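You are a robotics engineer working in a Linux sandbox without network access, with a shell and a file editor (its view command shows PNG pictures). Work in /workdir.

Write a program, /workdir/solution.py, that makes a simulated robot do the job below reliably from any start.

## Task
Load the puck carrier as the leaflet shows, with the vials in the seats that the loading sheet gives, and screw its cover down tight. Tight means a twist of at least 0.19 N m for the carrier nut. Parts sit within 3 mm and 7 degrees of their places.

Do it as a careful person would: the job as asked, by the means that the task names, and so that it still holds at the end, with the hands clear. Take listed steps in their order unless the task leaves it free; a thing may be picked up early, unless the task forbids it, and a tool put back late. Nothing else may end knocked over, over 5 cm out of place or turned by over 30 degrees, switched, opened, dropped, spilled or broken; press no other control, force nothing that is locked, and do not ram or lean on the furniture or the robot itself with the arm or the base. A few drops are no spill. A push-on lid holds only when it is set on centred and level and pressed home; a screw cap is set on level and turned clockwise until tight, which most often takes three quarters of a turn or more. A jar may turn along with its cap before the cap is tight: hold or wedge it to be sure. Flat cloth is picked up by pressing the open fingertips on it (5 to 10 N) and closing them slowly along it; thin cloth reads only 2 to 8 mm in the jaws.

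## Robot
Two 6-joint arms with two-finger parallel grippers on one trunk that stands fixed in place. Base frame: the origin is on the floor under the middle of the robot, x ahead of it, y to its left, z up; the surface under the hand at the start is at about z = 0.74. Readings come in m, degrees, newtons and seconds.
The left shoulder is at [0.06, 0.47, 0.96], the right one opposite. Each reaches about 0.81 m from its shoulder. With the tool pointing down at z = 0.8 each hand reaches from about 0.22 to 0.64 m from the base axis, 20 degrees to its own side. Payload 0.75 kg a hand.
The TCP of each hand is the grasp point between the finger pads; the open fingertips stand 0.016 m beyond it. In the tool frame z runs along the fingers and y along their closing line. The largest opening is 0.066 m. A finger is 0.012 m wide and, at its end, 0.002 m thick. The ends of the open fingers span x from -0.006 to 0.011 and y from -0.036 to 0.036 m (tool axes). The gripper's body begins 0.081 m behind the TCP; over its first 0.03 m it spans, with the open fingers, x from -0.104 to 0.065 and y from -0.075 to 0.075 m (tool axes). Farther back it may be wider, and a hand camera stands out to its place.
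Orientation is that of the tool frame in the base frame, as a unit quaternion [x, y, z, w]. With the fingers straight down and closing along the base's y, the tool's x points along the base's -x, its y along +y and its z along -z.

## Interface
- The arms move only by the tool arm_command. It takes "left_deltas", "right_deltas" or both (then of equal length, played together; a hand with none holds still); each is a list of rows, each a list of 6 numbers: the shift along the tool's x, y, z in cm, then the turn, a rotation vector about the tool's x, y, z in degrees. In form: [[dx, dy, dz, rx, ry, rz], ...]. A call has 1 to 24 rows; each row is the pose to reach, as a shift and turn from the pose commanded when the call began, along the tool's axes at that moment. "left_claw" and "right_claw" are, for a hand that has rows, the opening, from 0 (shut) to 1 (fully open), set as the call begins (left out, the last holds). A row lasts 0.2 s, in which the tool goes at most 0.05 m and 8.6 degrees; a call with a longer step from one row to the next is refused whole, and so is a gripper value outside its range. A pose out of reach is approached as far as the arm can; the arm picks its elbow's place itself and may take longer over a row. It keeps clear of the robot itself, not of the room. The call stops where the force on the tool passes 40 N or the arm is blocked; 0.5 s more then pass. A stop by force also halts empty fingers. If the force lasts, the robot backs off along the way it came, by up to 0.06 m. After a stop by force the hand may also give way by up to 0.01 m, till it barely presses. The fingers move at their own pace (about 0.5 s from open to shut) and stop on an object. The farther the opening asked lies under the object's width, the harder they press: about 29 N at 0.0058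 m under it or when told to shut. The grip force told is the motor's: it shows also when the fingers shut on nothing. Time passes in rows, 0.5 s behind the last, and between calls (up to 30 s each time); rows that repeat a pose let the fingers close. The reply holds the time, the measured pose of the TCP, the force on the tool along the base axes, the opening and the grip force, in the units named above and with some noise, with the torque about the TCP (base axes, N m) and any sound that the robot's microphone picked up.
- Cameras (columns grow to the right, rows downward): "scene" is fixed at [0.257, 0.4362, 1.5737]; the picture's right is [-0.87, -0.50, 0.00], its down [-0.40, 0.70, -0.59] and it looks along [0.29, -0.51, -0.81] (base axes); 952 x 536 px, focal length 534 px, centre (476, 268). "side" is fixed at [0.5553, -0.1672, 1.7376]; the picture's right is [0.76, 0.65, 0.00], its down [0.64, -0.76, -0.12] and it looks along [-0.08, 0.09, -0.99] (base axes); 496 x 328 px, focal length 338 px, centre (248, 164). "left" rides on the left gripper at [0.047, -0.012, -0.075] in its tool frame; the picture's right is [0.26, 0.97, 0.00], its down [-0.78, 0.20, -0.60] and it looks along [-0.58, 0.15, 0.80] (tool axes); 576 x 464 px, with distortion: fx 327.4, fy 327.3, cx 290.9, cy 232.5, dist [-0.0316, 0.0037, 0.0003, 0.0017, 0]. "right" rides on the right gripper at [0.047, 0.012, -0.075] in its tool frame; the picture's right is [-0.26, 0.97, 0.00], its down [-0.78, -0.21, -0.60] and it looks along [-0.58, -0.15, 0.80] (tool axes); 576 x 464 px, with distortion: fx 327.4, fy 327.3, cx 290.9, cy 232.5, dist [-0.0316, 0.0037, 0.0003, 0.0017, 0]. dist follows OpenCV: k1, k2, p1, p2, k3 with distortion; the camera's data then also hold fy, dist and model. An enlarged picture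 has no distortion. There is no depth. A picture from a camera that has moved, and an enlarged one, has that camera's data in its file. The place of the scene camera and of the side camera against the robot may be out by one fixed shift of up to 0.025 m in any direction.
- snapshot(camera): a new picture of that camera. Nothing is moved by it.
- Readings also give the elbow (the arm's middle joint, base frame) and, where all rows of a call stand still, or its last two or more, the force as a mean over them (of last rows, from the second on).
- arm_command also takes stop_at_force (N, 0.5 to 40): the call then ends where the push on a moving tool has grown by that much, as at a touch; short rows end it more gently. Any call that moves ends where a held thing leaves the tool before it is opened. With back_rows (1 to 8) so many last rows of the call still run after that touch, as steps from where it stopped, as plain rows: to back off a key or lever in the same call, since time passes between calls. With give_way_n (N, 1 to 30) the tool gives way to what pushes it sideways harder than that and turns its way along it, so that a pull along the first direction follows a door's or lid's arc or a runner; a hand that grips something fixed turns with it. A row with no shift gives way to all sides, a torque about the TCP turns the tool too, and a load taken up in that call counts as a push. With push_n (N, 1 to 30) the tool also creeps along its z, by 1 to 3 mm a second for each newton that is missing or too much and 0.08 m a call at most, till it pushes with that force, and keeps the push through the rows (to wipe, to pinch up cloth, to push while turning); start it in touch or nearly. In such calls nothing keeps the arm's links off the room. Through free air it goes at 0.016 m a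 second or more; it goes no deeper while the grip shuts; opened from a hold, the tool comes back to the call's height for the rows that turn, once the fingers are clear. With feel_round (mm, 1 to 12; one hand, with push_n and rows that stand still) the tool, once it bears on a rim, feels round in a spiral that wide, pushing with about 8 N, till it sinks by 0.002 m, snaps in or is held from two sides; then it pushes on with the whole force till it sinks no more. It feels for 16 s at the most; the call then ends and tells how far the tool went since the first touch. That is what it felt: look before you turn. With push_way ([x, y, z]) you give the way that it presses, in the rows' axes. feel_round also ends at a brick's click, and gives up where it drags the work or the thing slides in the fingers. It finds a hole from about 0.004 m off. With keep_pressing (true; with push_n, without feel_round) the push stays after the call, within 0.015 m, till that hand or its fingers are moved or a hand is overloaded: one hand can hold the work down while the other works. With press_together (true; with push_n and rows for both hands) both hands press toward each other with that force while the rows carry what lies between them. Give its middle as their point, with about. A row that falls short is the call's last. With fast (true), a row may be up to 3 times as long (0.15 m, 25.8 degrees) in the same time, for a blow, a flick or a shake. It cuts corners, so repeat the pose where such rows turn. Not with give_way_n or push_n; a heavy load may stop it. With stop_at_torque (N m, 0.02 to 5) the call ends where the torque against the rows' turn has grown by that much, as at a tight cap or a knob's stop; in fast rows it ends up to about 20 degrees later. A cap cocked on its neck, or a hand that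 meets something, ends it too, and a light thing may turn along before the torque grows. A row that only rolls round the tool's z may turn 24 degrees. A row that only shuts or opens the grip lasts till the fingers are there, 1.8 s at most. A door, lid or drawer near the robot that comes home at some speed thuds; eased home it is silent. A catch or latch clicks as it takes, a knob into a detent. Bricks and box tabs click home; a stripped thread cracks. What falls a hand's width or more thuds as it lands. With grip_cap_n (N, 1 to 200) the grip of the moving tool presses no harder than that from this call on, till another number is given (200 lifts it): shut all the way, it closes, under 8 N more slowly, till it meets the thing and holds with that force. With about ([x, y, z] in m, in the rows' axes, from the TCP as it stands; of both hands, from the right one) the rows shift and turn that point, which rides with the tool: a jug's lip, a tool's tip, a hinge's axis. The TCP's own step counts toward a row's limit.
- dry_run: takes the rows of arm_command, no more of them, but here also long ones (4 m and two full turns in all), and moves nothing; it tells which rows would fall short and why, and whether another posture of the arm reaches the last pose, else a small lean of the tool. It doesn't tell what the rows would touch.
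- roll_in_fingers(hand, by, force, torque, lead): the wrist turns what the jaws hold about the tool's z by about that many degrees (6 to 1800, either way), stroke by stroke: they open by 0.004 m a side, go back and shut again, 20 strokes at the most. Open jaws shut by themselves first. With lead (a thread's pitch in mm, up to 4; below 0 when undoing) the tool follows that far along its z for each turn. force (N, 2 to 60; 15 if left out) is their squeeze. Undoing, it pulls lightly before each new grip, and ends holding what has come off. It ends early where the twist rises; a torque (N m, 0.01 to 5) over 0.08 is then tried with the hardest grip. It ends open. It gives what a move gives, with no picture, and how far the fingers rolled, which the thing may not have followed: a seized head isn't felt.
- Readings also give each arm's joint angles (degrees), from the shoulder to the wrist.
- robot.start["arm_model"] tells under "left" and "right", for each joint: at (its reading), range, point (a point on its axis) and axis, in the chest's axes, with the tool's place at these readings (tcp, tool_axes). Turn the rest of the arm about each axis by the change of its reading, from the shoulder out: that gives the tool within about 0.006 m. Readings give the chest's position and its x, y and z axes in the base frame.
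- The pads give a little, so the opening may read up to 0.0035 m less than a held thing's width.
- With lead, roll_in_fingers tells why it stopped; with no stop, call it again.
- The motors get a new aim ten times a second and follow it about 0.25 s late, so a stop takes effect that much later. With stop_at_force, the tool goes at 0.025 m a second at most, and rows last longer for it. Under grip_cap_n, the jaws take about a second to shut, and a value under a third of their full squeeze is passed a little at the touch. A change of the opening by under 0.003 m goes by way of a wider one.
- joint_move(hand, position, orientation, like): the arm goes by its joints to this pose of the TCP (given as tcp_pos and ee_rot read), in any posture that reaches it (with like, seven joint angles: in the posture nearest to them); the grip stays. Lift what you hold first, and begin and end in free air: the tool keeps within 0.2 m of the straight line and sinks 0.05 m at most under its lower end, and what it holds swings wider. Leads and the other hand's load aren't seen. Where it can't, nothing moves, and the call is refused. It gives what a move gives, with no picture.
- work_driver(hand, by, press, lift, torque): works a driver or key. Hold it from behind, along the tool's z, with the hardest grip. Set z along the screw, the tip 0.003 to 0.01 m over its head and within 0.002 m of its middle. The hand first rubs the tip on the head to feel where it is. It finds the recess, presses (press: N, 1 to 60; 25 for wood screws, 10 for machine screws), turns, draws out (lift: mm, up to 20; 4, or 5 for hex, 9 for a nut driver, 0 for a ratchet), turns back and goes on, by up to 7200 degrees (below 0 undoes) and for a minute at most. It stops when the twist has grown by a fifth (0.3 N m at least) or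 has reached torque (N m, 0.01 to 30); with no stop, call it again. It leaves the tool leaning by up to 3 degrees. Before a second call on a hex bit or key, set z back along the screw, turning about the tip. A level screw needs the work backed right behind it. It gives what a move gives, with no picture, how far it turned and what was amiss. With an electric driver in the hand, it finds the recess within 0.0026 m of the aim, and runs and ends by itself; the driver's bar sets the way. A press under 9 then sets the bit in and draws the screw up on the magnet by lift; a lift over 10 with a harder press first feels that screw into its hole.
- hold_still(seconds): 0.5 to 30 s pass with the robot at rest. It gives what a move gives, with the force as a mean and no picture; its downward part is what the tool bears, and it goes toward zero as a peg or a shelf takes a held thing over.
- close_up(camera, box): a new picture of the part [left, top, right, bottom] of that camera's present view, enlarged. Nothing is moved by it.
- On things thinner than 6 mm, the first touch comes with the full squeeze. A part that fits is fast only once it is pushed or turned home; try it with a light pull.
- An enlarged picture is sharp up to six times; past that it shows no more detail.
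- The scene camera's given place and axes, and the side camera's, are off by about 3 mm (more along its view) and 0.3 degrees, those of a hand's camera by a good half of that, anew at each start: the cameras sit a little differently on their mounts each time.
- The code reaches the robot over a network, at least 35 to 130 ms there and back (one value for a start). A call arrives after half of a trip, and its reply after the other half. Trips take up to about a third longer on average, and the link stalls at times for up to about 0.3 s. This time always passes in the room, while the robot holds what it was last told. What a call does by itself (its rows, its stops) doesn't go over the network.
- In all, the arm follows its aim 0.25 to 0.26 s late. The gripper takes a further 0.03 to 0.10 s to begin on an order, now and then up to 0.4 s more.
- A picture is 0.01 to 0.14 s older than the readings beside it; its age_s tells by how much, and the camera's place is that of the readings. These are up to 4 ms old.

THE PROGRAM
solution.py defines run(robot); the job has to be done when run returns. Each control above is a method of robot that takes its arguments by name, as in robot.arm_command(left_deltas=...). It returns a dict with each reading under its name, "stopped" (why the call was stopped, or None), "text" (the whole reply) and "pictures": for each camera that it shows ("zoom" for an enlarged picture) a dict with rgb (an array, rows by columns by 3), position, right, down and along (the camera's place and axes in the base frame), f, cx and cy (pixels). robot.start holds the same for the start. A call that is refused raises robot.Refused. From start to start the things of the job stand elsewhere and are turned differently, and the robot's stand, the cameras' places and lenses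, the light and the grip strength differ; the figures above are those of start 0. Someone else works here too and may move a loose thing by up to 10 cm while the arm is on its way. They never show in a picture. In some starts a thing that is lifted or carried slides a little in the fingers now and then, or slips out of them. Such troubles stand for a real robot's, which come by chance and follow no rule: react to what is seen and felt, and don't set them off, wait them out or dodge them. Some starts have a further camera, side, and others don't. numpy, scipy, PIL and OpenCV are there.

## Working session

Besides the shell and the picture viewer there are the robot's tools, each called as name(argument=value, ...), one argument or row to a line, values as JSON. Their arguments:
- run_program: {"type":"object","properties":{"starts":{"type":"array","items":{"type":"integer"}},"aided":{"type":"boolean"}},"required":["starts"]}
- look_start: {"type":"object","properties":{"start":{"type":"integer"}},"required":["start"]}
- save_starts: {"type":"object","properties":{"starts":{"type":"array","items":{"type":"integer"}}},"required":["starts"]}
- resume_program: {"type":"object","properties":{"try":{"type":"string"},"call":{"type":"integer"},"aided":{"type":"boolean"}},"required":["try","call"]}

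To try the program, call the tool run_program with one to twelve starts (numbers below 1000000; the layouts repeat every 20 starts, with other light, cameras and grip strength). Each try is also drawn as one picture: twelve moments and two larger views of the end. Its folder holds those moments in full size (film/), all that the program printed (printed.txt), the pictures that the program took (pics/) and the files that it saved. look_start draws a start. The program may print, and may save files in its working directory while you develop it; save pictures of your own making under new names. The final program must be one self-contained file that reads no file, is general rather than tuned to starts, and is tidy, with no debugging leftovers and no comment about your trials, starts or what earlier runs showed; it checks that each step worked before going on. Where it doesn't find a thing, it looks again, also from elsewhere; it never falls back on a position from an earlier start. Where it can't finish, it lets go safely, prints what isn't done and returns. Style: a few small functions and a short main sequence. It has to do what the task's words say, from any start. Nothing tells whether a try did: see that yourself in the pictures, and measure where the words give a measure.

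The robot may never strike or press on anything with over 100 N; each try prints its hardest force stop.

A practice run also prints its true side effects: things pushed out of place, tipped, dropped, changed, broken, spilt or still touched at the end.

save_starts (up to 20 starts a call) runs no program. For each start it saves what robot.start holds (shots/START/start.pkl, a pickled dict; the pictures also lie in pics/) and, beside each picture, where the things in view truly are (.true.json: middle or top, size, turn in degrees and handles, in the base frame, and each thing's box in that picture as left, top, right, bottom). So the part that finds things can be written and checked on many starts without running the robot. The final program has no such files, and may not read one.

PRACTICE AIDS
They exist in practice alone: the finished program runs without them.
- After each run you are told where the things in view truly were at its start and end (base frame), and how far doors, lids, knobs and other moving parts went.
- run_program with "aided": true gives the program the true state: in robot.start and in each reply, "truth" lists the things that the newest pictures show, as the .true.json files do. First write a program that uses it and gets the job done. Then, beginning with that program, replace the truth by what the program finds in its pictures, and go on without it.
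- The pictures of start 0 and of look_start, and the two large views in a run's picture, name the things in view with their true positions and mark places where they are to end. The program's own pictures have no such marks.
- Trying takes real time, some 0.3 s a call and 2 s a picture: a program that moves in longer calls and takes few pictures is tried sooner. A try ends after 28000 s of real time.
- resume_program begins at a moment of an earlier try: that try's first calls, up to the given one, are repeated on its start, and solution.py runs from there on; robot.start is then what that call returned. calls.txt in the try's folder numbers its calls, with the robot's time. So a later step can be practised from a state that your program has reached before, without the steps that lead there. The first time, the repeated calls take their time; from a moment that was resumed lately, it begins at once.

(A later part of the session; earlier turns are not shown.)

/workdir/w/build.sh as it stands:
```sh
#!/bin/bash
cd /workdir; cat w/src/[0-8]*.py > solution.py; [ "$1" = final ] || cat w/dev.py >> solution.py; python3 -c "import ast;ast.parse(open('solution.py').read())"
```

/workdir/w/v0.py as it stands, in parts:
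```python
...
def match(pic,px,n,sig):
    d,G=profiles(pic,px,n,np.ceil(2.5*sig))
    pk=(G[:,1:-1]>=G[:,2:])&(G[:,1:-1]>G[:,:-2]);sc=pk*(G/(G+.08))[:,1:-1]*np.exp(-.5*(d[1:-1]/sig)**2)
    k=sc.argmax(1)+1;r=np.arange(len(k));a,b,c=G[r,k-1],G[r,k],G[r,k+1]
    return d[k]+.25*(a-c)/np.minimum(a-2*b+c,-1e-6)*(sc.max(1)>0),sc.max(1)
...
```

```bash
cd /workdir; grep -A400 draw_near runs/011_start0/log.txt | grep -v "settle\|claw\|approach\|let_go" | head -c 8000
```

```text
  26.5  draw_near right carrier -20.14
  26.5   find right carrier
  26.5    move right [487.9 -76.3 907.2 -137.4 172.0]
  29.2    locate c18 P12 carrier (40, 12) r=0.60 [542.3 -35.1 742.8 -89.7 1.7] d [6.0 3.2 2.8 1.7 -0.0 3.9] 0.2s
  29.2   take_hold right carrier  14 70
  30.4     move right [537.1 -35.3 885.0 -102.6 158.0] [537.1 -35.3 849.1 -102.6 158.0]
  32.8     locate c19 P13 carrier (20, 6) r=0.67 [544.3 -38.1 743.5 -90.0 1.0] d [3.2 7.1 2.2 0.9 0.1 -0.4] 0.1s
  32.8     move right [542.6 -38.6 851.2 -103.2 158.0]
  34.0     locate c20 P14 carrier (20, 6) r=0.68 [542.5 -39.1 743.8 -90.1 0.2] d [0.8 -0.2 0.5 0.2 -0.1 -0.1] 0.1s
  35.3    move right [542.1 -39.2 846.7 -103.2 158.0]
  38.9    steer [1.4 -1.9 -56.7] left [-1.4 -0.8 -6.3] F [0.3 0.6 0.7] w 30.0
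  40.1     steer [-1.4 -0.8 -14.3] left [-0.9 0.7 -0.9] F [-0.3 1.1 0.9] w 30.0
  40.9     steer [-0.9 0.7 -0.9] left [-0.3 1.0 0.6] F [1.0 0.6 0.8] w 30.0
  41.7     steer [-0.3 1.0 0.0] left [1.5 1.1 1.3] F [-3.7 -3.3 0.2] w 30.0
  42.5     steer [1.5 1.1 2.0] left [0.5 -0.8 -0.0] F [-4.4 -2.6 1.4] w 30.0
  43.4     steer [0.5 -0.8 -0.0] left [1.0 -0.5 0.2] F [-2.2 -0.9 0.3] w 30.0
  44.2     steer [1.0 -0.5 0.0] left [-0.4 -0.3 -0.3] F [-4.7 -3.0 2.1] w 30.0
  45.2   push right [1.5 0.0 10.0] [394.5 -19.9 772.2]
  50.3    steer [-149.1 16.7 0.0] left [-29.7 17.5 1.3] F [10.9 0.6 -3.3] w 13.6
  51.5    -> [-29.7 17.5 1.3]
  55.5    steer [0.0 0.0 70.0] left [-2.6 1.3 9.2] F [0.1 0.0 -1.6] w 29.7
  56.5   locate c21 P15 carrier (25, 40) r=0.18 [434.9 -36.1 737.0 -128.4 2.2] d [-3.9 15.0 -3.0 -1.3 -1.8 -37.8] 0.3s
  56.5   find right carrier
  56.5    move right [426.7 -36.9 885.0 -102.6 158.5] [380.0 -87.4 910.6 -129.9 175.0]
  59.2    locate c22 P16 carrier (40, 12) r=0.06 [383.2 -17.3 739.9 -97.2 1.2] d [-22.2 -36.8 -0.1 0.4 -1.2 -6.6] 0.2s
  59.2    locate c23 P17 carrier (120, 180) r=0.67 [412.3 -33.2 739.8 -141.0 1.5] d [-6.6 -7.6 -0.2 -0.9 -1.2 -50.4] 6.9s
  59.2   take_hold right carrier  14 70
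  67.4     move right [417.0 -29.6 885.0 -114.1 170.0] [417.0 -29.6 849.3 -114.1 170.0]
  69.1     locate c24 P18 carrier (20, 6) r=0.65 [420.5 -34.1 742.7 -141.4 0.2] d [-1.4 4.9 1.6 0.1 0.2 -0.4] 0.1s
  69.1     move right [420.8 -32.6 850.8 -114.6 170.0]
  70.2     locate c25 P19 carrier (20, 6) r=0.68 [419.5 -33.8 742.6 -141.5 0.2] d [0.3 -0.6 -0.2 -0.1 0.2 -0.1] 0.1s
  71.6    move right [420.0 -32.5 845.7 -114.5 170.0]
  75.1    steer [-1.9 1.5 -57.0] left [-0.7 -2.8 -5.0] F [1.4 0.0 1.9] w 29.5
  76.3     steer [-0.7 -2.8 -13.0] left [0.4 -2.1 -0.3] F [0.1 0.4 1.8] w 29.5
  77.1     steer [0.4 -2.1 -0.3] left [1.5 -0.0 1.2] F [0.7 1.6 -0.3] w 29.5
  77.9     steer [1.5 -0.0 0.0] left [-0.0 1.6 1.6] F [-2.3 -3.2 1.1] w 29.5
  78.7     steer [-0.0 1.6 2.8] left [0.1 1.6 1.6] F [-2.1 -2.3 0.2] w 29.5
  79.6     steer [0.1 1.6 1.6] left [-0.8 0.1 -1.6] F [-2.1 -3.1 0.3] w 29.5
  80.4     steer [-0.8 0.1 -1.6] left [-2.1 -1.2 -1.8] F [0.8 0.3 0.4] w 29.5
  81.2     steer [-2.1 -1.2 -1.8] left [-0.2 0.3 -0.5] F [1.7 1.0 -0.6] w 29.5
  82.2   push right [1.5 0.0 10.0] [298.8 17.6 771.1]
  86.7    steer [-122.0 50.6 0.0] left [-40.5 20.7 2.0] F [11.6 1.1 -0.7] w 14.2
  88.1    -> [-40.5 20.7 2.0]
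  92.2    steer [0.0 0.0 70.0] left [1.1 0.1 12.8] F [0.6 0.9 -1.3] w 29.8
  93.2   locate c26 P20 carrier (25, 40) r=0.67 [335.1 -0.4 742.0 -157.2 0.3] d [-2.1 -0.8 2.0 0.3 -0.2 -15.8] 0.4s
  93.2  load_puck left teal puck carrier [45.0 0.0 10.0 0.0 0.0]
  93.2   pick_up left teal puck  58
  93.2    take_hold left teal puck  58 28 False
  94.5      find left teal puck
  94.5       move left [423.6 302.9 896.9 155.3 175.0]
  96.6       locate c27 P21 teal puck (40, 12) r=0.70 [471.0 278.5 750.2 -76.5 0.5] d [4.8 2.6 -1.8 0.4 -0.2 2.2] 0.1s
  96.6      move left [469.9 278.7 885.0 103.5 172.0] [469.9 278.7 803.9 103.5 172.0]
 100.0      locate c28 P22 teal puck (20, 6) r=0.74 [467.9 276.4 751.2 -76.7 0.3] d [1.9 -2.5 1.4 -0.3 -0.0 -0.1] 0.1s
 101.1     move left [468.1 276.3 800.3 103.3 172.0]
 103.2     steer [-3.0 -2.9 -16.6] left [-0.7 0.1 0.2] F [0.7 1.0 1.2] w 65.9
 104.2      steer [-0.7 0.1 -7.8] left [0.9 0.2 0.2] F [0.3 0.5 1.2] w 65.9
 105.0      steer [0.9 0.2 0.0] left [1.6 -0.0 0.9] F [-2.6 0.9 1.4] w 65.9
 105.9      steer [1.6 -0.0 0.0] left [0.6 0.4 0.7] F [-2.6 0.1 1.2] w 65.9
 106.8      steer [0.6 0.4 1.8] left [0.7 -0.3 0.4] F [-1.7 0.9 -0.4] w 65.9
 107.6      steer [0.7 -0.3 0.0] left [-0.6 -0.5 -0.2] F [-1.7 0.9 0.5] w 65.9
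 108.4      steer [-0.6 -0.5 0.0] left [-0.2 0.2 0.3] F [-1.4 1.8 -0.5] w 65.9
 112.8    steer [0.0 0.0 40.0] left [-2.2 -0.7 3.0] F [3.0 -0.3 -3.2] w 57.9
 112.8   put_in left teal puck carrier [45.0 0.0 10.0 0.0 0.0] (60.00,6.00)
 112.8    move right [334.5 -0.3 885.0 -114.0 170.5] [210.8 -177.8 887.4 -117.3 142.0]
 115.6    move left [469.4 276.0 885.0 103.8 173.0] [292.5 -16.4 885.0 23.6 172.7] [292.5 -16.4 857.9 23.6 172.7]
 120.0    line_up left teal puck carrier [45.0 0.0 10.0 0.0 0.0] 63.00 True
 120.0     sight left teal puck carrier True
 120.0      locate c29 P23 carrier (45, 12) r=0.59 [345.9 -5.1 740.2 -159.9 2.9] d [-7.9 9.0 -1.8 2.5 1.4 -2.7] 0.2s
 120.0      fit c30 (P23) carrier r=0.59 d [0.0 0.0 0.0 0.0 0.0 -0.0]
 120.0      locate c31 P23 teal puck (30, 10) r=0.76 [297.3 -12.8 828.9 -156.3 2.2] d [0.4 2.1 -0.0 -0.3 0.0 0.6] 0.1s
 120.0      fit c32 (P23) teal puck r=0.76 d [-0.0 -0.0 -0.0 -0.0 0.0 0.0]
 120.0      -> True
 120.0     move left [292.0 -14.2 842.9 23.0 172.7]
 122.3      steer [-2.2 -1.1 -0.1] left [-1.2 -0.9 0.6] F [0.0 -0.2 -0.5] w 57.9
 123.2      steer [-1.2 -0.9 0.0] left [1.5 -1.8 0.5] F [-2.2 5.3 -2.1] w 57.9
 124.0      steer [1.5 -1.8 0.0] left [0.4 0.7 0.0] F [-2.7 4.4 -1.8] w 57.9
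 124.8      steer [0.4 0.7 0.0] left [0.9 0.0 0.0] F [0.2 -0.7 -1.9] w 57.9
 125.6      steer [0.9 0.0 0.0] left [-0.8 1.0 -0.1] F [-2.8 4.4 -1.6] w 57.9
 126.4      steer [-0.8 1.0 0.0] left [-0.4 0.3 0.6] F [1.7 -2.8 -2.5] w 57.9
 127.3      steer [-0.4 0.3 1.6] left [0.1 -0.5 1.8] F [1.1 -2.7 -2.6] w 57.9
 128.1      steer [0.1 -0.5 1.8] left [0.4 -1.0 1.7] F [-0.7 0.6 -2.3] w 57.9
 128.1     sight left teal puck carrier True
 128.1      locate c33 P24 carrier (45, 12) r=0.59 [346.0 -4.6 740.7 -159.8 2.9] d [-8.2 8.6 -1.3 2.6 1.4 -2.7] 0.2s
 128.1      fit c34 (P24) carrier r=0.61 d [0.1 0.1 0.1 0.0 -0.0 0.0]
 128.1      locate c35 P24 teal puck (30, 10) r=0.77 [293.5 -16.1 814.0 -157.3 1.2] d [-0.3 -0.0 0.8 0.1 -0.0 -0.1] 0.1s
 128.1      fit c36 (P24) teal puck r=0.77 d [0.0 0.0 0.0 0.0 0.0 -0.0]
 128.1      -> True
 129.4      steer [0.2 -1.1 0.0] left [-0.6 0.3 -1.0] F [-1.9 3.2 -1.3] w 57.9
 130.2      steer [-0.6 0.3 -0.0] left [1.2 0.2 -0.1] F [1.3 -1.9 -2.8] w 57.9
 131.1      steer [1.2 0.2 -0.1] left [0.2 0.6 -0.5] F [-1.7 3.4 -1.4] w 57.9
 131.9      steer [0.2 0.6 -0.5] left [-0.7 0.9 -0.5] F [-1.4 -0.5 -1.6] w 57.9
 132.7      steer [-0.7 0.9 -0.5] left [-0.6 0.6 -0.5] F [0.5 -0.3 -3.0] w 57.9
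 133.5      steer [-0.6 0.6 -0.5] left [-0.4 0.5 -0.6] F [1.2 -2.6 -2.1] w 57.9
 134.3      steer [-0.4 0.5 -0.6] left [0.3 1.5 -0.0] F [1.8 -1.9 -2.9] w 57.9
 135.2      steer [0.3 1.5 -0.0] left [1.1 0.5 0.6] F [2.1 -2.8 -2.5] w 57.9
 135.2    lower left teal puck [293.6 -17.3 752.0 -157.2 0.0] 53.00
 135.2     push left [3.8 3.6 24.8] [293.6 -17.3 805.0]
 136.6      steer [1.1 0.5 -9.4] left [0.2 0.6 -2.0] F [0.3 -0.8 -1.5] w 57.9
 137.4      -> [0.2 0.6 -2.0]
 137.4     -> 54.77
 137.4    line_up left teal puck carrier [45.0 0.0 10.0 0.0 0.0] 9.00 True
 137.4     sight left teal puck carrier True
 137.4      locate c37 P25 carrier (45, 12) r=0.58 [346.1 -4.4 740.9 -159.8 2.9] d [-8.3 8.5 -1.1 2.6 1.3 -2.6] 0.2s
 137.4      fit c38 (P25) carrier r=0.60 d [-0.0 -0.0 -0.0 0.0 0.0 -0.0]
 137.4      locate c39 P25 teal puck (30, 10) r=0.75 [293.7 -17.5 806.0 -156.9 0.3] d [-0.3 0.0 -0.8 0.1 0.2 0.3] 0.1s
 137.4      fit c40 (P25) teal puck r=0.75 d [-0.0 -0.0 -0.0 0.0 0.0 -0.0]
 137.4      -> True
 140.2      steer [-0.0 0.3 -45.0] 
```

```bash
cd /workdir && cat > w/sm.py <<'E'
import sys,re
# compact summary of a log: sm.py run [t0 t1]
t0,t1=(float(sys.argv[2]),float(sys.argv[3])) if len(sys.argv)>2 else(0,1e9)
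n=0;last='';prev=[]
for l in open(f'/workdir/runs/{sys.argv[1]}/log.txt'):
    w=l.split()
    try: t=float(w[0])
    except: print(l,end='');continue
    if not t0<=t<=t1: continue
    k=w[1];ind=len(l)-len(l[6:].lstrip())
    if k=='steer': n+=1;last=re.search(r'left (\[.*?\])',l)[1];continue
    if k in('settle','move','push','claw','approach','let_go','take_hold','line_up','sight','pick_up'):
        prev=[p for p in prev if p[0]<ind]+[(ind,k)]
        if k=='claw' and w[3]=='0.0': print(f' s{n}{last} W{w[5]}',end='');n=0
        if k=='push' and n: print(f' s{n}{last}',end='');n=0
        continue
    if k=='->':
        f=[p for p in prev if p[0]==ind-1]
        if f and f[-1][1] not in('push','sight','read_board'): print(' ='+' '.join(w[2:])[:40],end='')
        continue
    prev=[p for p in prev if p[0]<ind]+[(ind,k)]
    if n>1: print(f' s{n}{last}',end='')
    n=0
    if k in('fit','locate'):
        m=re.match(r'\(?(P[\d,P]+)\)? ([a-z ]+?) [(r]',' '.join(w[3:]));nm=m[2].split()[-1][:2]
        print(' '+(m[1]+':' if m[1]!=globals().get('lp') else '')+nm+re.search(r'r=\d\.(\d\d)',l)[1],end='');lp=m[1]
    elif k in('lower','put_in','leave','find','survey','calibrate','seated','feel_in'): print(' '+k,end='')
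    else: print('\n'+' '.join(w)[:230],end='')
print()
E
python3 w/sm.py 011_start0 137 800; python3 w/sm.py 011_start1 25 800
```

```text
 P25:ca58 ca60 pu75 pu75 s8[0.2 0.1 0.1] P26:ca53 ca55 pu64 pu64 s3[-0.2 0.2 -0.2] lower =0.54 lower =0.45 leave P27:ca56 pu70
157.6 load_puck left orange puck carrier [-45.0 0.0 10.0 180.0 0.0] find P28:pu70 P29:pu74 s6[-0.1 -0.1 0.4] W57.5 put_in P30:ca52 ca56 pu60 pu60 s6[-0.3 0.0 0.0] P31:ca52 ca58 pu75 pu75 lower =53.54 P32:ca51 ca57 pu75 pu75 s7[-0.1 0.0 0.6] P33:ca53 ca60 pu62 pu62 s3[0.2 0.1 0.2] lower =1.19 lower =0.39 =0.39 leave P34:ca55 pu68
214.3 load_vial right blue vial teal puck [-6.5 20.0] P35:bo63 P36:bo62 s2[0.4 -0.3 0.3] W10.4 put_in P37:ca58 pu68 vi59 P38:ca54 pu59 P37,P38:vi50 s5[0.2 0.1 0.7] P39:ca56 pu64 vi68 P40:ca54 pu57 P39,P40:vi62 s4[0.0 0.3 -0.1] lower =8.79 lower =0.31 =0.31 leave P41:ca58 vi64
257.4 load_vial right green vial teal puck [-21.0 0.0] P42:bo61 s9[0.4 0.8 0.3] W10.4 put_in P43:ca56 pu63 vi72 P44:ca52 pu60 P43,P44:vi51 s2[-0.3 -0.1 -0.4] P45:ca59 pu62 vi74 P46:ca52 pu58 P45,P46:vi59 lower =13.82 s2[-0.5 -2.4 -0.9] P47:ca61 pu63 vi75 P48:ca53 pu57 P47,P48:vi60 s7[-0.3 0.1 -0.1] P49:ca61 pu62 vi72 P50:ca52 pu57 P49,P50:vi59 lower =16.57 s2[-1.7 -1.9 -2.8] P51:ca64 pu63 vi71 P52:ca54 pu58 P51,P52:vi55 s8[-0.5 0.5 -0.2] P53:ca61 pu61 vi67 P54:ca52 pu57 P53,P54:vi56 s8[0.4 -0.3 -0.9] lower =12.34 lower =0.24 =0.24 leave P55:ca63 vi69
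326.2 load_vial right yellow vial teal puck [-6.5 -20.0] P56:bo58 s3[0.1 0.7 0.7] W10.5 put_in P57:ca56 pu72 vi61 P58:ca52 pu55 P57,P58:vi59 s3[-0.2 0.1 -0.1] P59:ca58 pu67 vi65 P60:ca51 pu54 P59,P60:vi62 s5[0.0 -0.2 -0.0] lower =10.12 lower =0.32 =0.32 leave P61:ca60 vi78
365.1 load_vial right red vial teal puck [17.0 -12.3] P62:bo61 s7[-0.1 0.7 0.2] W10.5 put_in P63:ca58 pu68 vi74 P64:ca50 pu54 P63,P64:vi62 s5[-0.1 -0.1 0.0] P65:ca60 pu67 vi56 P66:ca49 pu48 P65,P66:vi56 s3[0.3 -0.2 -0.1] lower =12.12 lower =0.22 =0.22 leave P67:ca63 vi71
408.2 load_vial right blue vial orange puck [17.0 12.3] P68:bo62 P69:bo62 s5[-0.2 -0.3 0.4] W10.5 put_in P70:ca66 pu68 vi62 P71:ca53 pu60 P70,P71:vi57 s5[0.3 0.2 -0.2] P72:ca66 pu68 vi70 P73:ca51 pu57 P72,P73:vi62 s8[-0.6 -1.9 -1.0] P74:ca67 pu68 vi70 P75:ca51 pu58 P74,P75:vi65 s2[0.3 0.0 -0.0] lower =7.48 lower =-0.01 =-0.01 leave P76:ca56 vi73
459.2 load_vial right yellow vial orange puck [-6.5 20.0] P77:bo63 P78:bo62 s5[-0.6 0.2 -0.5] W10.7 put_in P79:ca57 pu66 vi63 P80:ca44 pu55 P79,P80:vi58 s3[0.0 0.0 0.5] P81:ca59 pu67 vi70 P82:ca44 pu49 P81,P82:vi62 lower =7.84 lower =0.44 =0.44 leave P83:ca60 vi60
498.6 load_vial right red vial orange puck [-21.0 0.0] P84:bo65 s9[-1.5 1.4 -0.5] W10.0 put_in P85:ca55 pu64 vi66 P86:ca47 pu54 P85,P86:vi58 s3[-0.3 -0.3 -0.1] P87:ca60 pu54 vi57 P88:ca46 pu51 P87,P88:vi56 s2[0.1 0.2 0.0] lower =9.93 lower =0.23 =0.23 leave P89:ca63 vi67
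539.9 load_vial right black vial orange puck [-6.5 -20.0] P90:bo69 s5[-0.2 -0.1 -0.1] W10.2 put_in P91:ca60 pu70 vi70 P92:ca49 pu60 P91,P92:vi53 s4[-0.1 0.1 -0.0] P93:ca58 pu69 vi73 P94:ca47 pu59 P93,P94:vi54 s2[-0.2 0.2 0.6] lower =16.41 s2[0.3 -0.0 0.6] P95:ca59 pu68 vi75 P96:ca48 pu57 P95,P96:vi59 s8[0.9 -0.0 0.1] P97:ca59 pu70 vi76 P98:ca48 pu58 P97,P98:vi56 lower =13.19 s2[-0.5 -1.0 -2.4] P99:ca54 pu68 vi75 P100:ca46 pu56 P99,P100:vi57 s3[-0.4 -0.1 -0.1] lower =9.11 lower =0.71 =0.71 leave P101:ca58 vi73
597.8 load_vial right green vial orange puck [17.0 -12.3] P102:bo63 P103:bo63 s5[-0.0 -0.7 -0.5] W10.5 put_in P104:ca60 pu60 vi63 P105:ca46 pu57 P104,P105:vi46 s5[-0.0 -0.2 0.0] P106:ca57 pu70 vi70 P107:ca46 pu57 P106,P107:vi56 s8[-0.3 -0.6 -0.1] lower =9.48 lower =0.09 =0.09 leave P108:ca52 vi67
642.2 fit_cover left cover carrier find P109:co47 P110:co44 P111:co43 P112:co46 s2[-0.2 -0.2 -0.3] W56.0 put_in P113:ca27 P114:ca51 ca59 co57 co58 s6[-0.1 -0.4 -0.2] P115:ca27 P116:ca50 ca57 co60 co60 lower =16.89 P117:ca26 P118:ca48 ca57 co57 co57 s8[-0.0 0.9 -2.8] P119:ca24 P120:ca49 ca57 co56 co56 s8[-0.2 1.3 -1.6] P121:ca25 P122:ca39 ca47 co60 co61 s8[-0.3 -1.9 0.1] P123:ca24 P124:ca48 ca57 co54 co54 P125:ca25 P126:ca48 ca56 co57 co57 lower =7.89 lower =6.09 =6.09 leave P127:ca30 P128:co18
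719.3 fit_nut left nut carrier find P129:nu41 P130:nu38 s2[0.1 0.0 0.3] W23.5 P131:ca27 P132:ca35 ca46 nu30 nu30
741.5 !! Trouble('the nut is not to be seen over its place')
741.5 cpu 66.750187591
 P12:bo62 P13:bo60
31.1 draw_near right carrier -14.97 find P14:ca58 P15:ca69 P16:ca67 P17:ca68 s3[-0.3 0.3 1.0] W13.8 s2[3.9 2.3 17.5] P18:ca66 P19:ca66 s7[0.1 -0.5 0.3] W13.9 s2[-2.1 0.7 6.2] P20:ca69
85.0 load_puck left teal puck carrier [45.0 0.0 10.0 0.0 0.0] find P21:pu76 P22:pu73 s2[-0.5 0.2 1.0] W57.8 put_in P23:ca30
108.3 !! Trouble('the teal puck is not to be seen over its place')
108.3 cpu 23.479820531
```

```bash
cd /workdir && wc -l w/src/* w/dev.py w/build.sh && cat w/src/00_head.py w/src/10_geometry.py w/src/20_things.py
```

```text
   13 w/src/00_head.py
   50 w/src/10_geometry.py
  154 w/src/20_things.py
  241 w/src/30_vision.py
  161 w/src/40_hand.py
  110 w/src/50_finding.py
  115 w/src/60_handling.py
  121 w/src/70_job.py
   94 w/dev.py
    2 w/build.sh
 1061 total
"""Load the puck carrier: pucks, vials, cover and nut, in the leaflet's order.

Lengths are in millimetres and angles in degrees. Each part is located by fitting its edges to a
picture. The hand that works measures both the part it holds and that part's place with its own
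camera, so the errors of its motor readings cancel.
"""
import itertools

import cv2
import numpy as np
from numpy.linalg import inv, norm
from scipy.spatial.transform import Rotation

# ---------------------------------------------------------------- poses

UP = np.array([0.0, 0.0, 1.0])


def turn(axis, degrees):
    return Rotation.from_euler(axis, degrees, degrees=True).as_matrix()


def pose(place=(0, 0, 0), axes=np.eye(3)):
    result = np.eye(4)
    result[:3, :3], result[:3, 3] = axes, place
    return result


def flat(x, y, z, yaw=0.0):
    return pose((x, y, z), turn("z", yaw))


def raised(frame, height):
    return pose(UP * height) @ frame


def apply(frame, points):
    return np.asarray(points, float) @ frame[:3, :3].T + frame[:3, 3]


def unit(vectors):
    return vectors / (norm(vectors, axis=-1, keepdims=True) + 1e-12)


def wrap(degrees):
    return (degrees + 180) % 360 - 180


def yaw_of(frame):
    return np.degrees(np.arctan2(frame[1, 0], frame[0, 0]))


def tilt_of(frame):
    return np.degrees(np.arccos(np.clip(frame[2, 2], -1, 1)))


def nudge(step):
    """The pose for a shift and a rotation vector in degrees."""
    return pose(step[:3], cv2.Rodrigues(np.radians(np.asarray(step[3:], float)))[0])


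def step_of(frame):
    return np.r_[frame[:3, 3], Rotation.from_matrix(frame[:3, :3]).as_rotvec(degrees=True)]


# ---------------------------------------------------------------- the parts' shapes

TABLE = 740.0
WELL_X, PIN_X = 45.0, 75.5
WELL_FLOOR, DECK, POST_TOP, PIN_TOP, STUD_TOP = 10.0, 16.0, 58.0, 70.0, 78.0
PUCK_TOP, SEAT_FLOOR = 22.0, 6.0
VIAL_TOP, COVER_TOP, NUT_TOP, BOARD_TOP = 40.0, 8.0, 16.0, 12.0
SEATS = [apply(flat(0, 0, 0, 36 + 72 * k), (21, 0, 0))[:2] for k in range(5)]
WELLS = {"teal": flat(WELL_X, 0, WELL_FLOOR), "orange": flat(-WELL_X, 0, WELL_FLOOR, 180)}
DIAGRAMS = [flat(45, -63.5, BOARD_TOP), flat(-45, -63.5, BOARD_TOP, 180)]
SLOTS = [flat(x, y, 3) for y in (35, 85) for x in range(-76, 77, 38)]


def line(start, end, count, facing=UP):
    """Edge samples: each row holds a point, the edge's direction and the side it is seen from."""
    start, end = np.array(start, float), np.array(end, float)
    points = start + (end - start) * (np.arange(count)[:, None] + 0.5) / count
    return np.c_[points, np.tile(np.r_[unit(end - start), facing], (count, 1))]


def arc(centre, radius, count, first=0, last=360, side=0):
    """A level arc that is seen from above or, with side 1 or -1, from its outside or inside."""
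    angles = np.radians(first + (last - first) * (np.arange(count) + 0.5) / count)
    out = np.c_[np.cos(angles), np.sin(angles), np.zeros(count)]
    return np.c_[out * radius + centre, np.cross(UP, out), out * side + UP * (not side)]


def rectangle(half_x, half_y, z, corner, side=0):
    """The straight stretches of a rectangle with round corners."""
    edges = []
    for yaw, (out, half) in zip((0, 90, 180, 270), [(half_x, half_y), (half_y, half_x)] * 2):
        stretch = line((out, corner - half, z), (out, half - corner, z), int(half / 2), (side, 0, not side))
        edges.append(carried(flat(0, 0, 0, yaw), stretch))
    return np.vstack(edges)


def carried(frame, edges):
    return np.c_[apply(frame, edges[:, :3]), edges[:, 3:6] @ frame[:3, :3].T, edges[:, 6:] @ frame[:3, :3].T]


class Thing:
    """A rigid part, with its origin in the middle of its foot.

    Rods and bulk are upright cylinders (x, y, radius, bottom, top) that hide what lies behind
    them; the flanks of rods also count as edges. Spots are points of known colour. Face is the
    height of most edges, and faint the contrast at which an edge counts half.
    """

    def __init__(self, name, edges, face, rods=(), bulk=(), spots=(), faint=0.08):
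        self.name, self.edges, self.face, self.faint = name, np.vstack(edges), face, faint
        self.rods, self.bulk, self.spots = list(rods), list(bulk), list(spots)
        self.radius = norm(self.edges[:, :2], axis=1).max()
        self.parent, self.local, self.children = None, np.eye(4), []

    @property
    def pose(self):
        return self.parent.pose @ self.local if self.parent else self.local

    @pose.setter
    def pose(self, frame):
        self.local = inv(self.parent.pose) @ frame if self.parent else frame

    def attach(self, parent, local=None):
        """Make it ride on another thing or a hand, or stand by itself if parent is None."""
        frame = self.pose
        if self.parent:
            self.parent.children.remove(self)
        if parent:
            parent.children.append(self)
        self.parent = parent
        self.pose = frame if local is None else parent.pose @ local

    def root(self):
        return self.parent.root() if isinstance(self.parent, Thing) else self

    def family(self):
        return [self] + [member for child in self.children for member in child.family()]


def make_carrier():
    edges = [rectangle(92, 44, DECK, 6), arc((0, 0, POST_TOP), 7, 20)]
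    rods = [(0, 0, 7, DECK, POST_TOP), (0, 0, 3, POST_TOP, STUD_TOP - 2)]
    spots = []
    for colour, well in WELLS.items():
        x, pin = well[0, 3], np.sign(well[0, 3]) * PIN_X
        edges += [arc((x, 0, DECK), 35, 60), arc((pin, 0, PIN_TOP), 1.3, 8),
                  line((x - 20, -37.2, 16.7), (x + 20, -37.2, 16.7), 14),
                  line((x - 20, -44, 2.5), (x + 20, -44, 2.5), 14, (0, -1, 0))]
        for end in (x - 20, x + 20):
            edges += [line((end, -37.2, 16.7), (end, -44, 16.7), 3),
                      line((end, -44, 4), (end, -44, DECK), 4, (0, -1, 0))]
        rods.append((pin, 0, 2.5, DECK, PIN_TOP - 1))
        spots += [((x + along, -41, 16.7), colour) for along in (-14, -7, 0, 7, 14)]
    return Thing("carrier", edges, DECK, rods, spots=spots)


def make_puck(colour):
    edges = [arc((*seat, PUCK_TOP), 6.25, 24) for seat in SEATS]
    for z, side in ((PUCK_TOP, 0), (0.5, 1)):
        edges += [arc((0, 0, z), 33.3, (last - first) // 4, first, last, side)
                  for first, last in ((6, 59), (121, 239), (301, 354))]
        edges += [line((-16, s * 28.85, z), (16, s * 28.85, z), 14, (0, s * side, not side)) for s in (1, -1)]
    edges += [line((27.2, y, PUCK_TOP), (33, y, PUCK_TOP), 5) for y in (3.3, -3.3)]
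    edges.append(line((27.2, -3.3, PUCK_TOP), (27.2, 3.3, PUCK_TOP), 5))
    spots = [((*(-seat * scale), PUCK_TOP), colour) for seat in SEATS for scale in (0.4, 1.1)]
    bulk = [(0, 0, 28.4, 1, PUCK_TOP)] + [(x, y, 19, 1, PUCK_TOP) for x in (-10, 9) for y in (-9, 9)]
    return Thing(f"{colour} puck", edges, PUCK_TOP, bulk=bulk, spots=spots)


def make_vial(colour):
    edges = [arc((0, 0, VIAL_TOP - 0.3), 5.8, 24, side=-1), arc((0, 0, 23), 6, 24, side=1),
             arc((0, 0, 0.5), 5.4, 24, side=1)]
    spots = [((x, y, VIAL_TOP), colour) for x, y in ((2, 0), (-1, 2), (-1, -2))] if colour else []
    return Thing(f"{colour} vial", edges, VIAL_TOP - 8, [(0, 0, 5.7, 1, 22), (0, 0, 6, 23, 39)], spots=spots)


def make_board():
    edges = [rectangle(105, 110, BOARD_TOP, 12), carried(flat(0, -57.5, 0), rectangle(95, 42.5, BOARD_TOP, 0))]
    edges += [arc((*slot[:2, 3], BOARD_TOP), 6.5, 16) for slot in SLOTS]
    for diagram in DIAGRAMS:
        edges += [arc(diagram[:3, 3], radius, 32) for radius in (30.5, 33.5)]
        edges += [arc(apply(diagram, (*seat, 0)), 8, 16) for seat in SEATS]
    return Thing("vial board", edges, BOARD_TOP, bulk=[(*slot[:2, 3], 20, 0, BOARD_TOP) for slot in SLOTS])


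def make_cover():
    edges = [rectangle(87, 28, COVER_TOP, 6), rectangle(87, 28, 0, 6, side=1)]
    for x, radius in ((-PIN_X, 3.3), (0, 4), (PIN_X, 3.3)):
        edges += [arc((x, 0, z), radius, 16) for z in (0, COVER_TOP)]
    return Thing("cover", edges, COVER_TOP, faint=0.03)


def make_nut():
    edges = [arc((0, 0, NUT_TOP), 11.8, 48), arc((0, 0, NUT_TOP), 3.8, 24), arc((0, 0, 0.5), 12.3, 40, side=1)]
    return Thing("nut", edges, NUT_TOP, [(0, 0, 12.3, 1, NUT_TOP - 1)])


def make_fingers(opening):
    corners = [((8.4, 2.9, 15), (14.6, 15.5, -15)), ((8.4, -0.1, 15), (-1, -0.1, 15)),
               ((-1, -0.1, 15), (-18.7, 4.7, -35)), ((2.3, 1.9, -2.5), (-9.4, 5, -35))]
    edges = [line(*[(x, side * (y + opening / 2), z) for x, y, z in ends], 24, -UP)
             for ends in corners for side in (1, -1)]
    return Thing("fingers", edges, 0, faint=0.2)


def finger_gap(points, opening):
    """About how far points, given in the tool's frame, lie outside the fingers."""
    x, out, back = points[..., 0], np.abs(points[..., 1]) - opening / 2, 15.5 - points[..., 2]
    wedge = np.max([-back, back - 85, x - 7.6 - 0.24 * back, -1 - 0.35 * back - x], axis=0)
    knuckle = np.hypot(x - 16, back - 68) - 13
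    across = np.maximum(0.1 * back - out, out - np.minimum(1.8 + 0.43 * back, 28))
    return np.maximum(np.minimum(wedge, knuckle), across)
```

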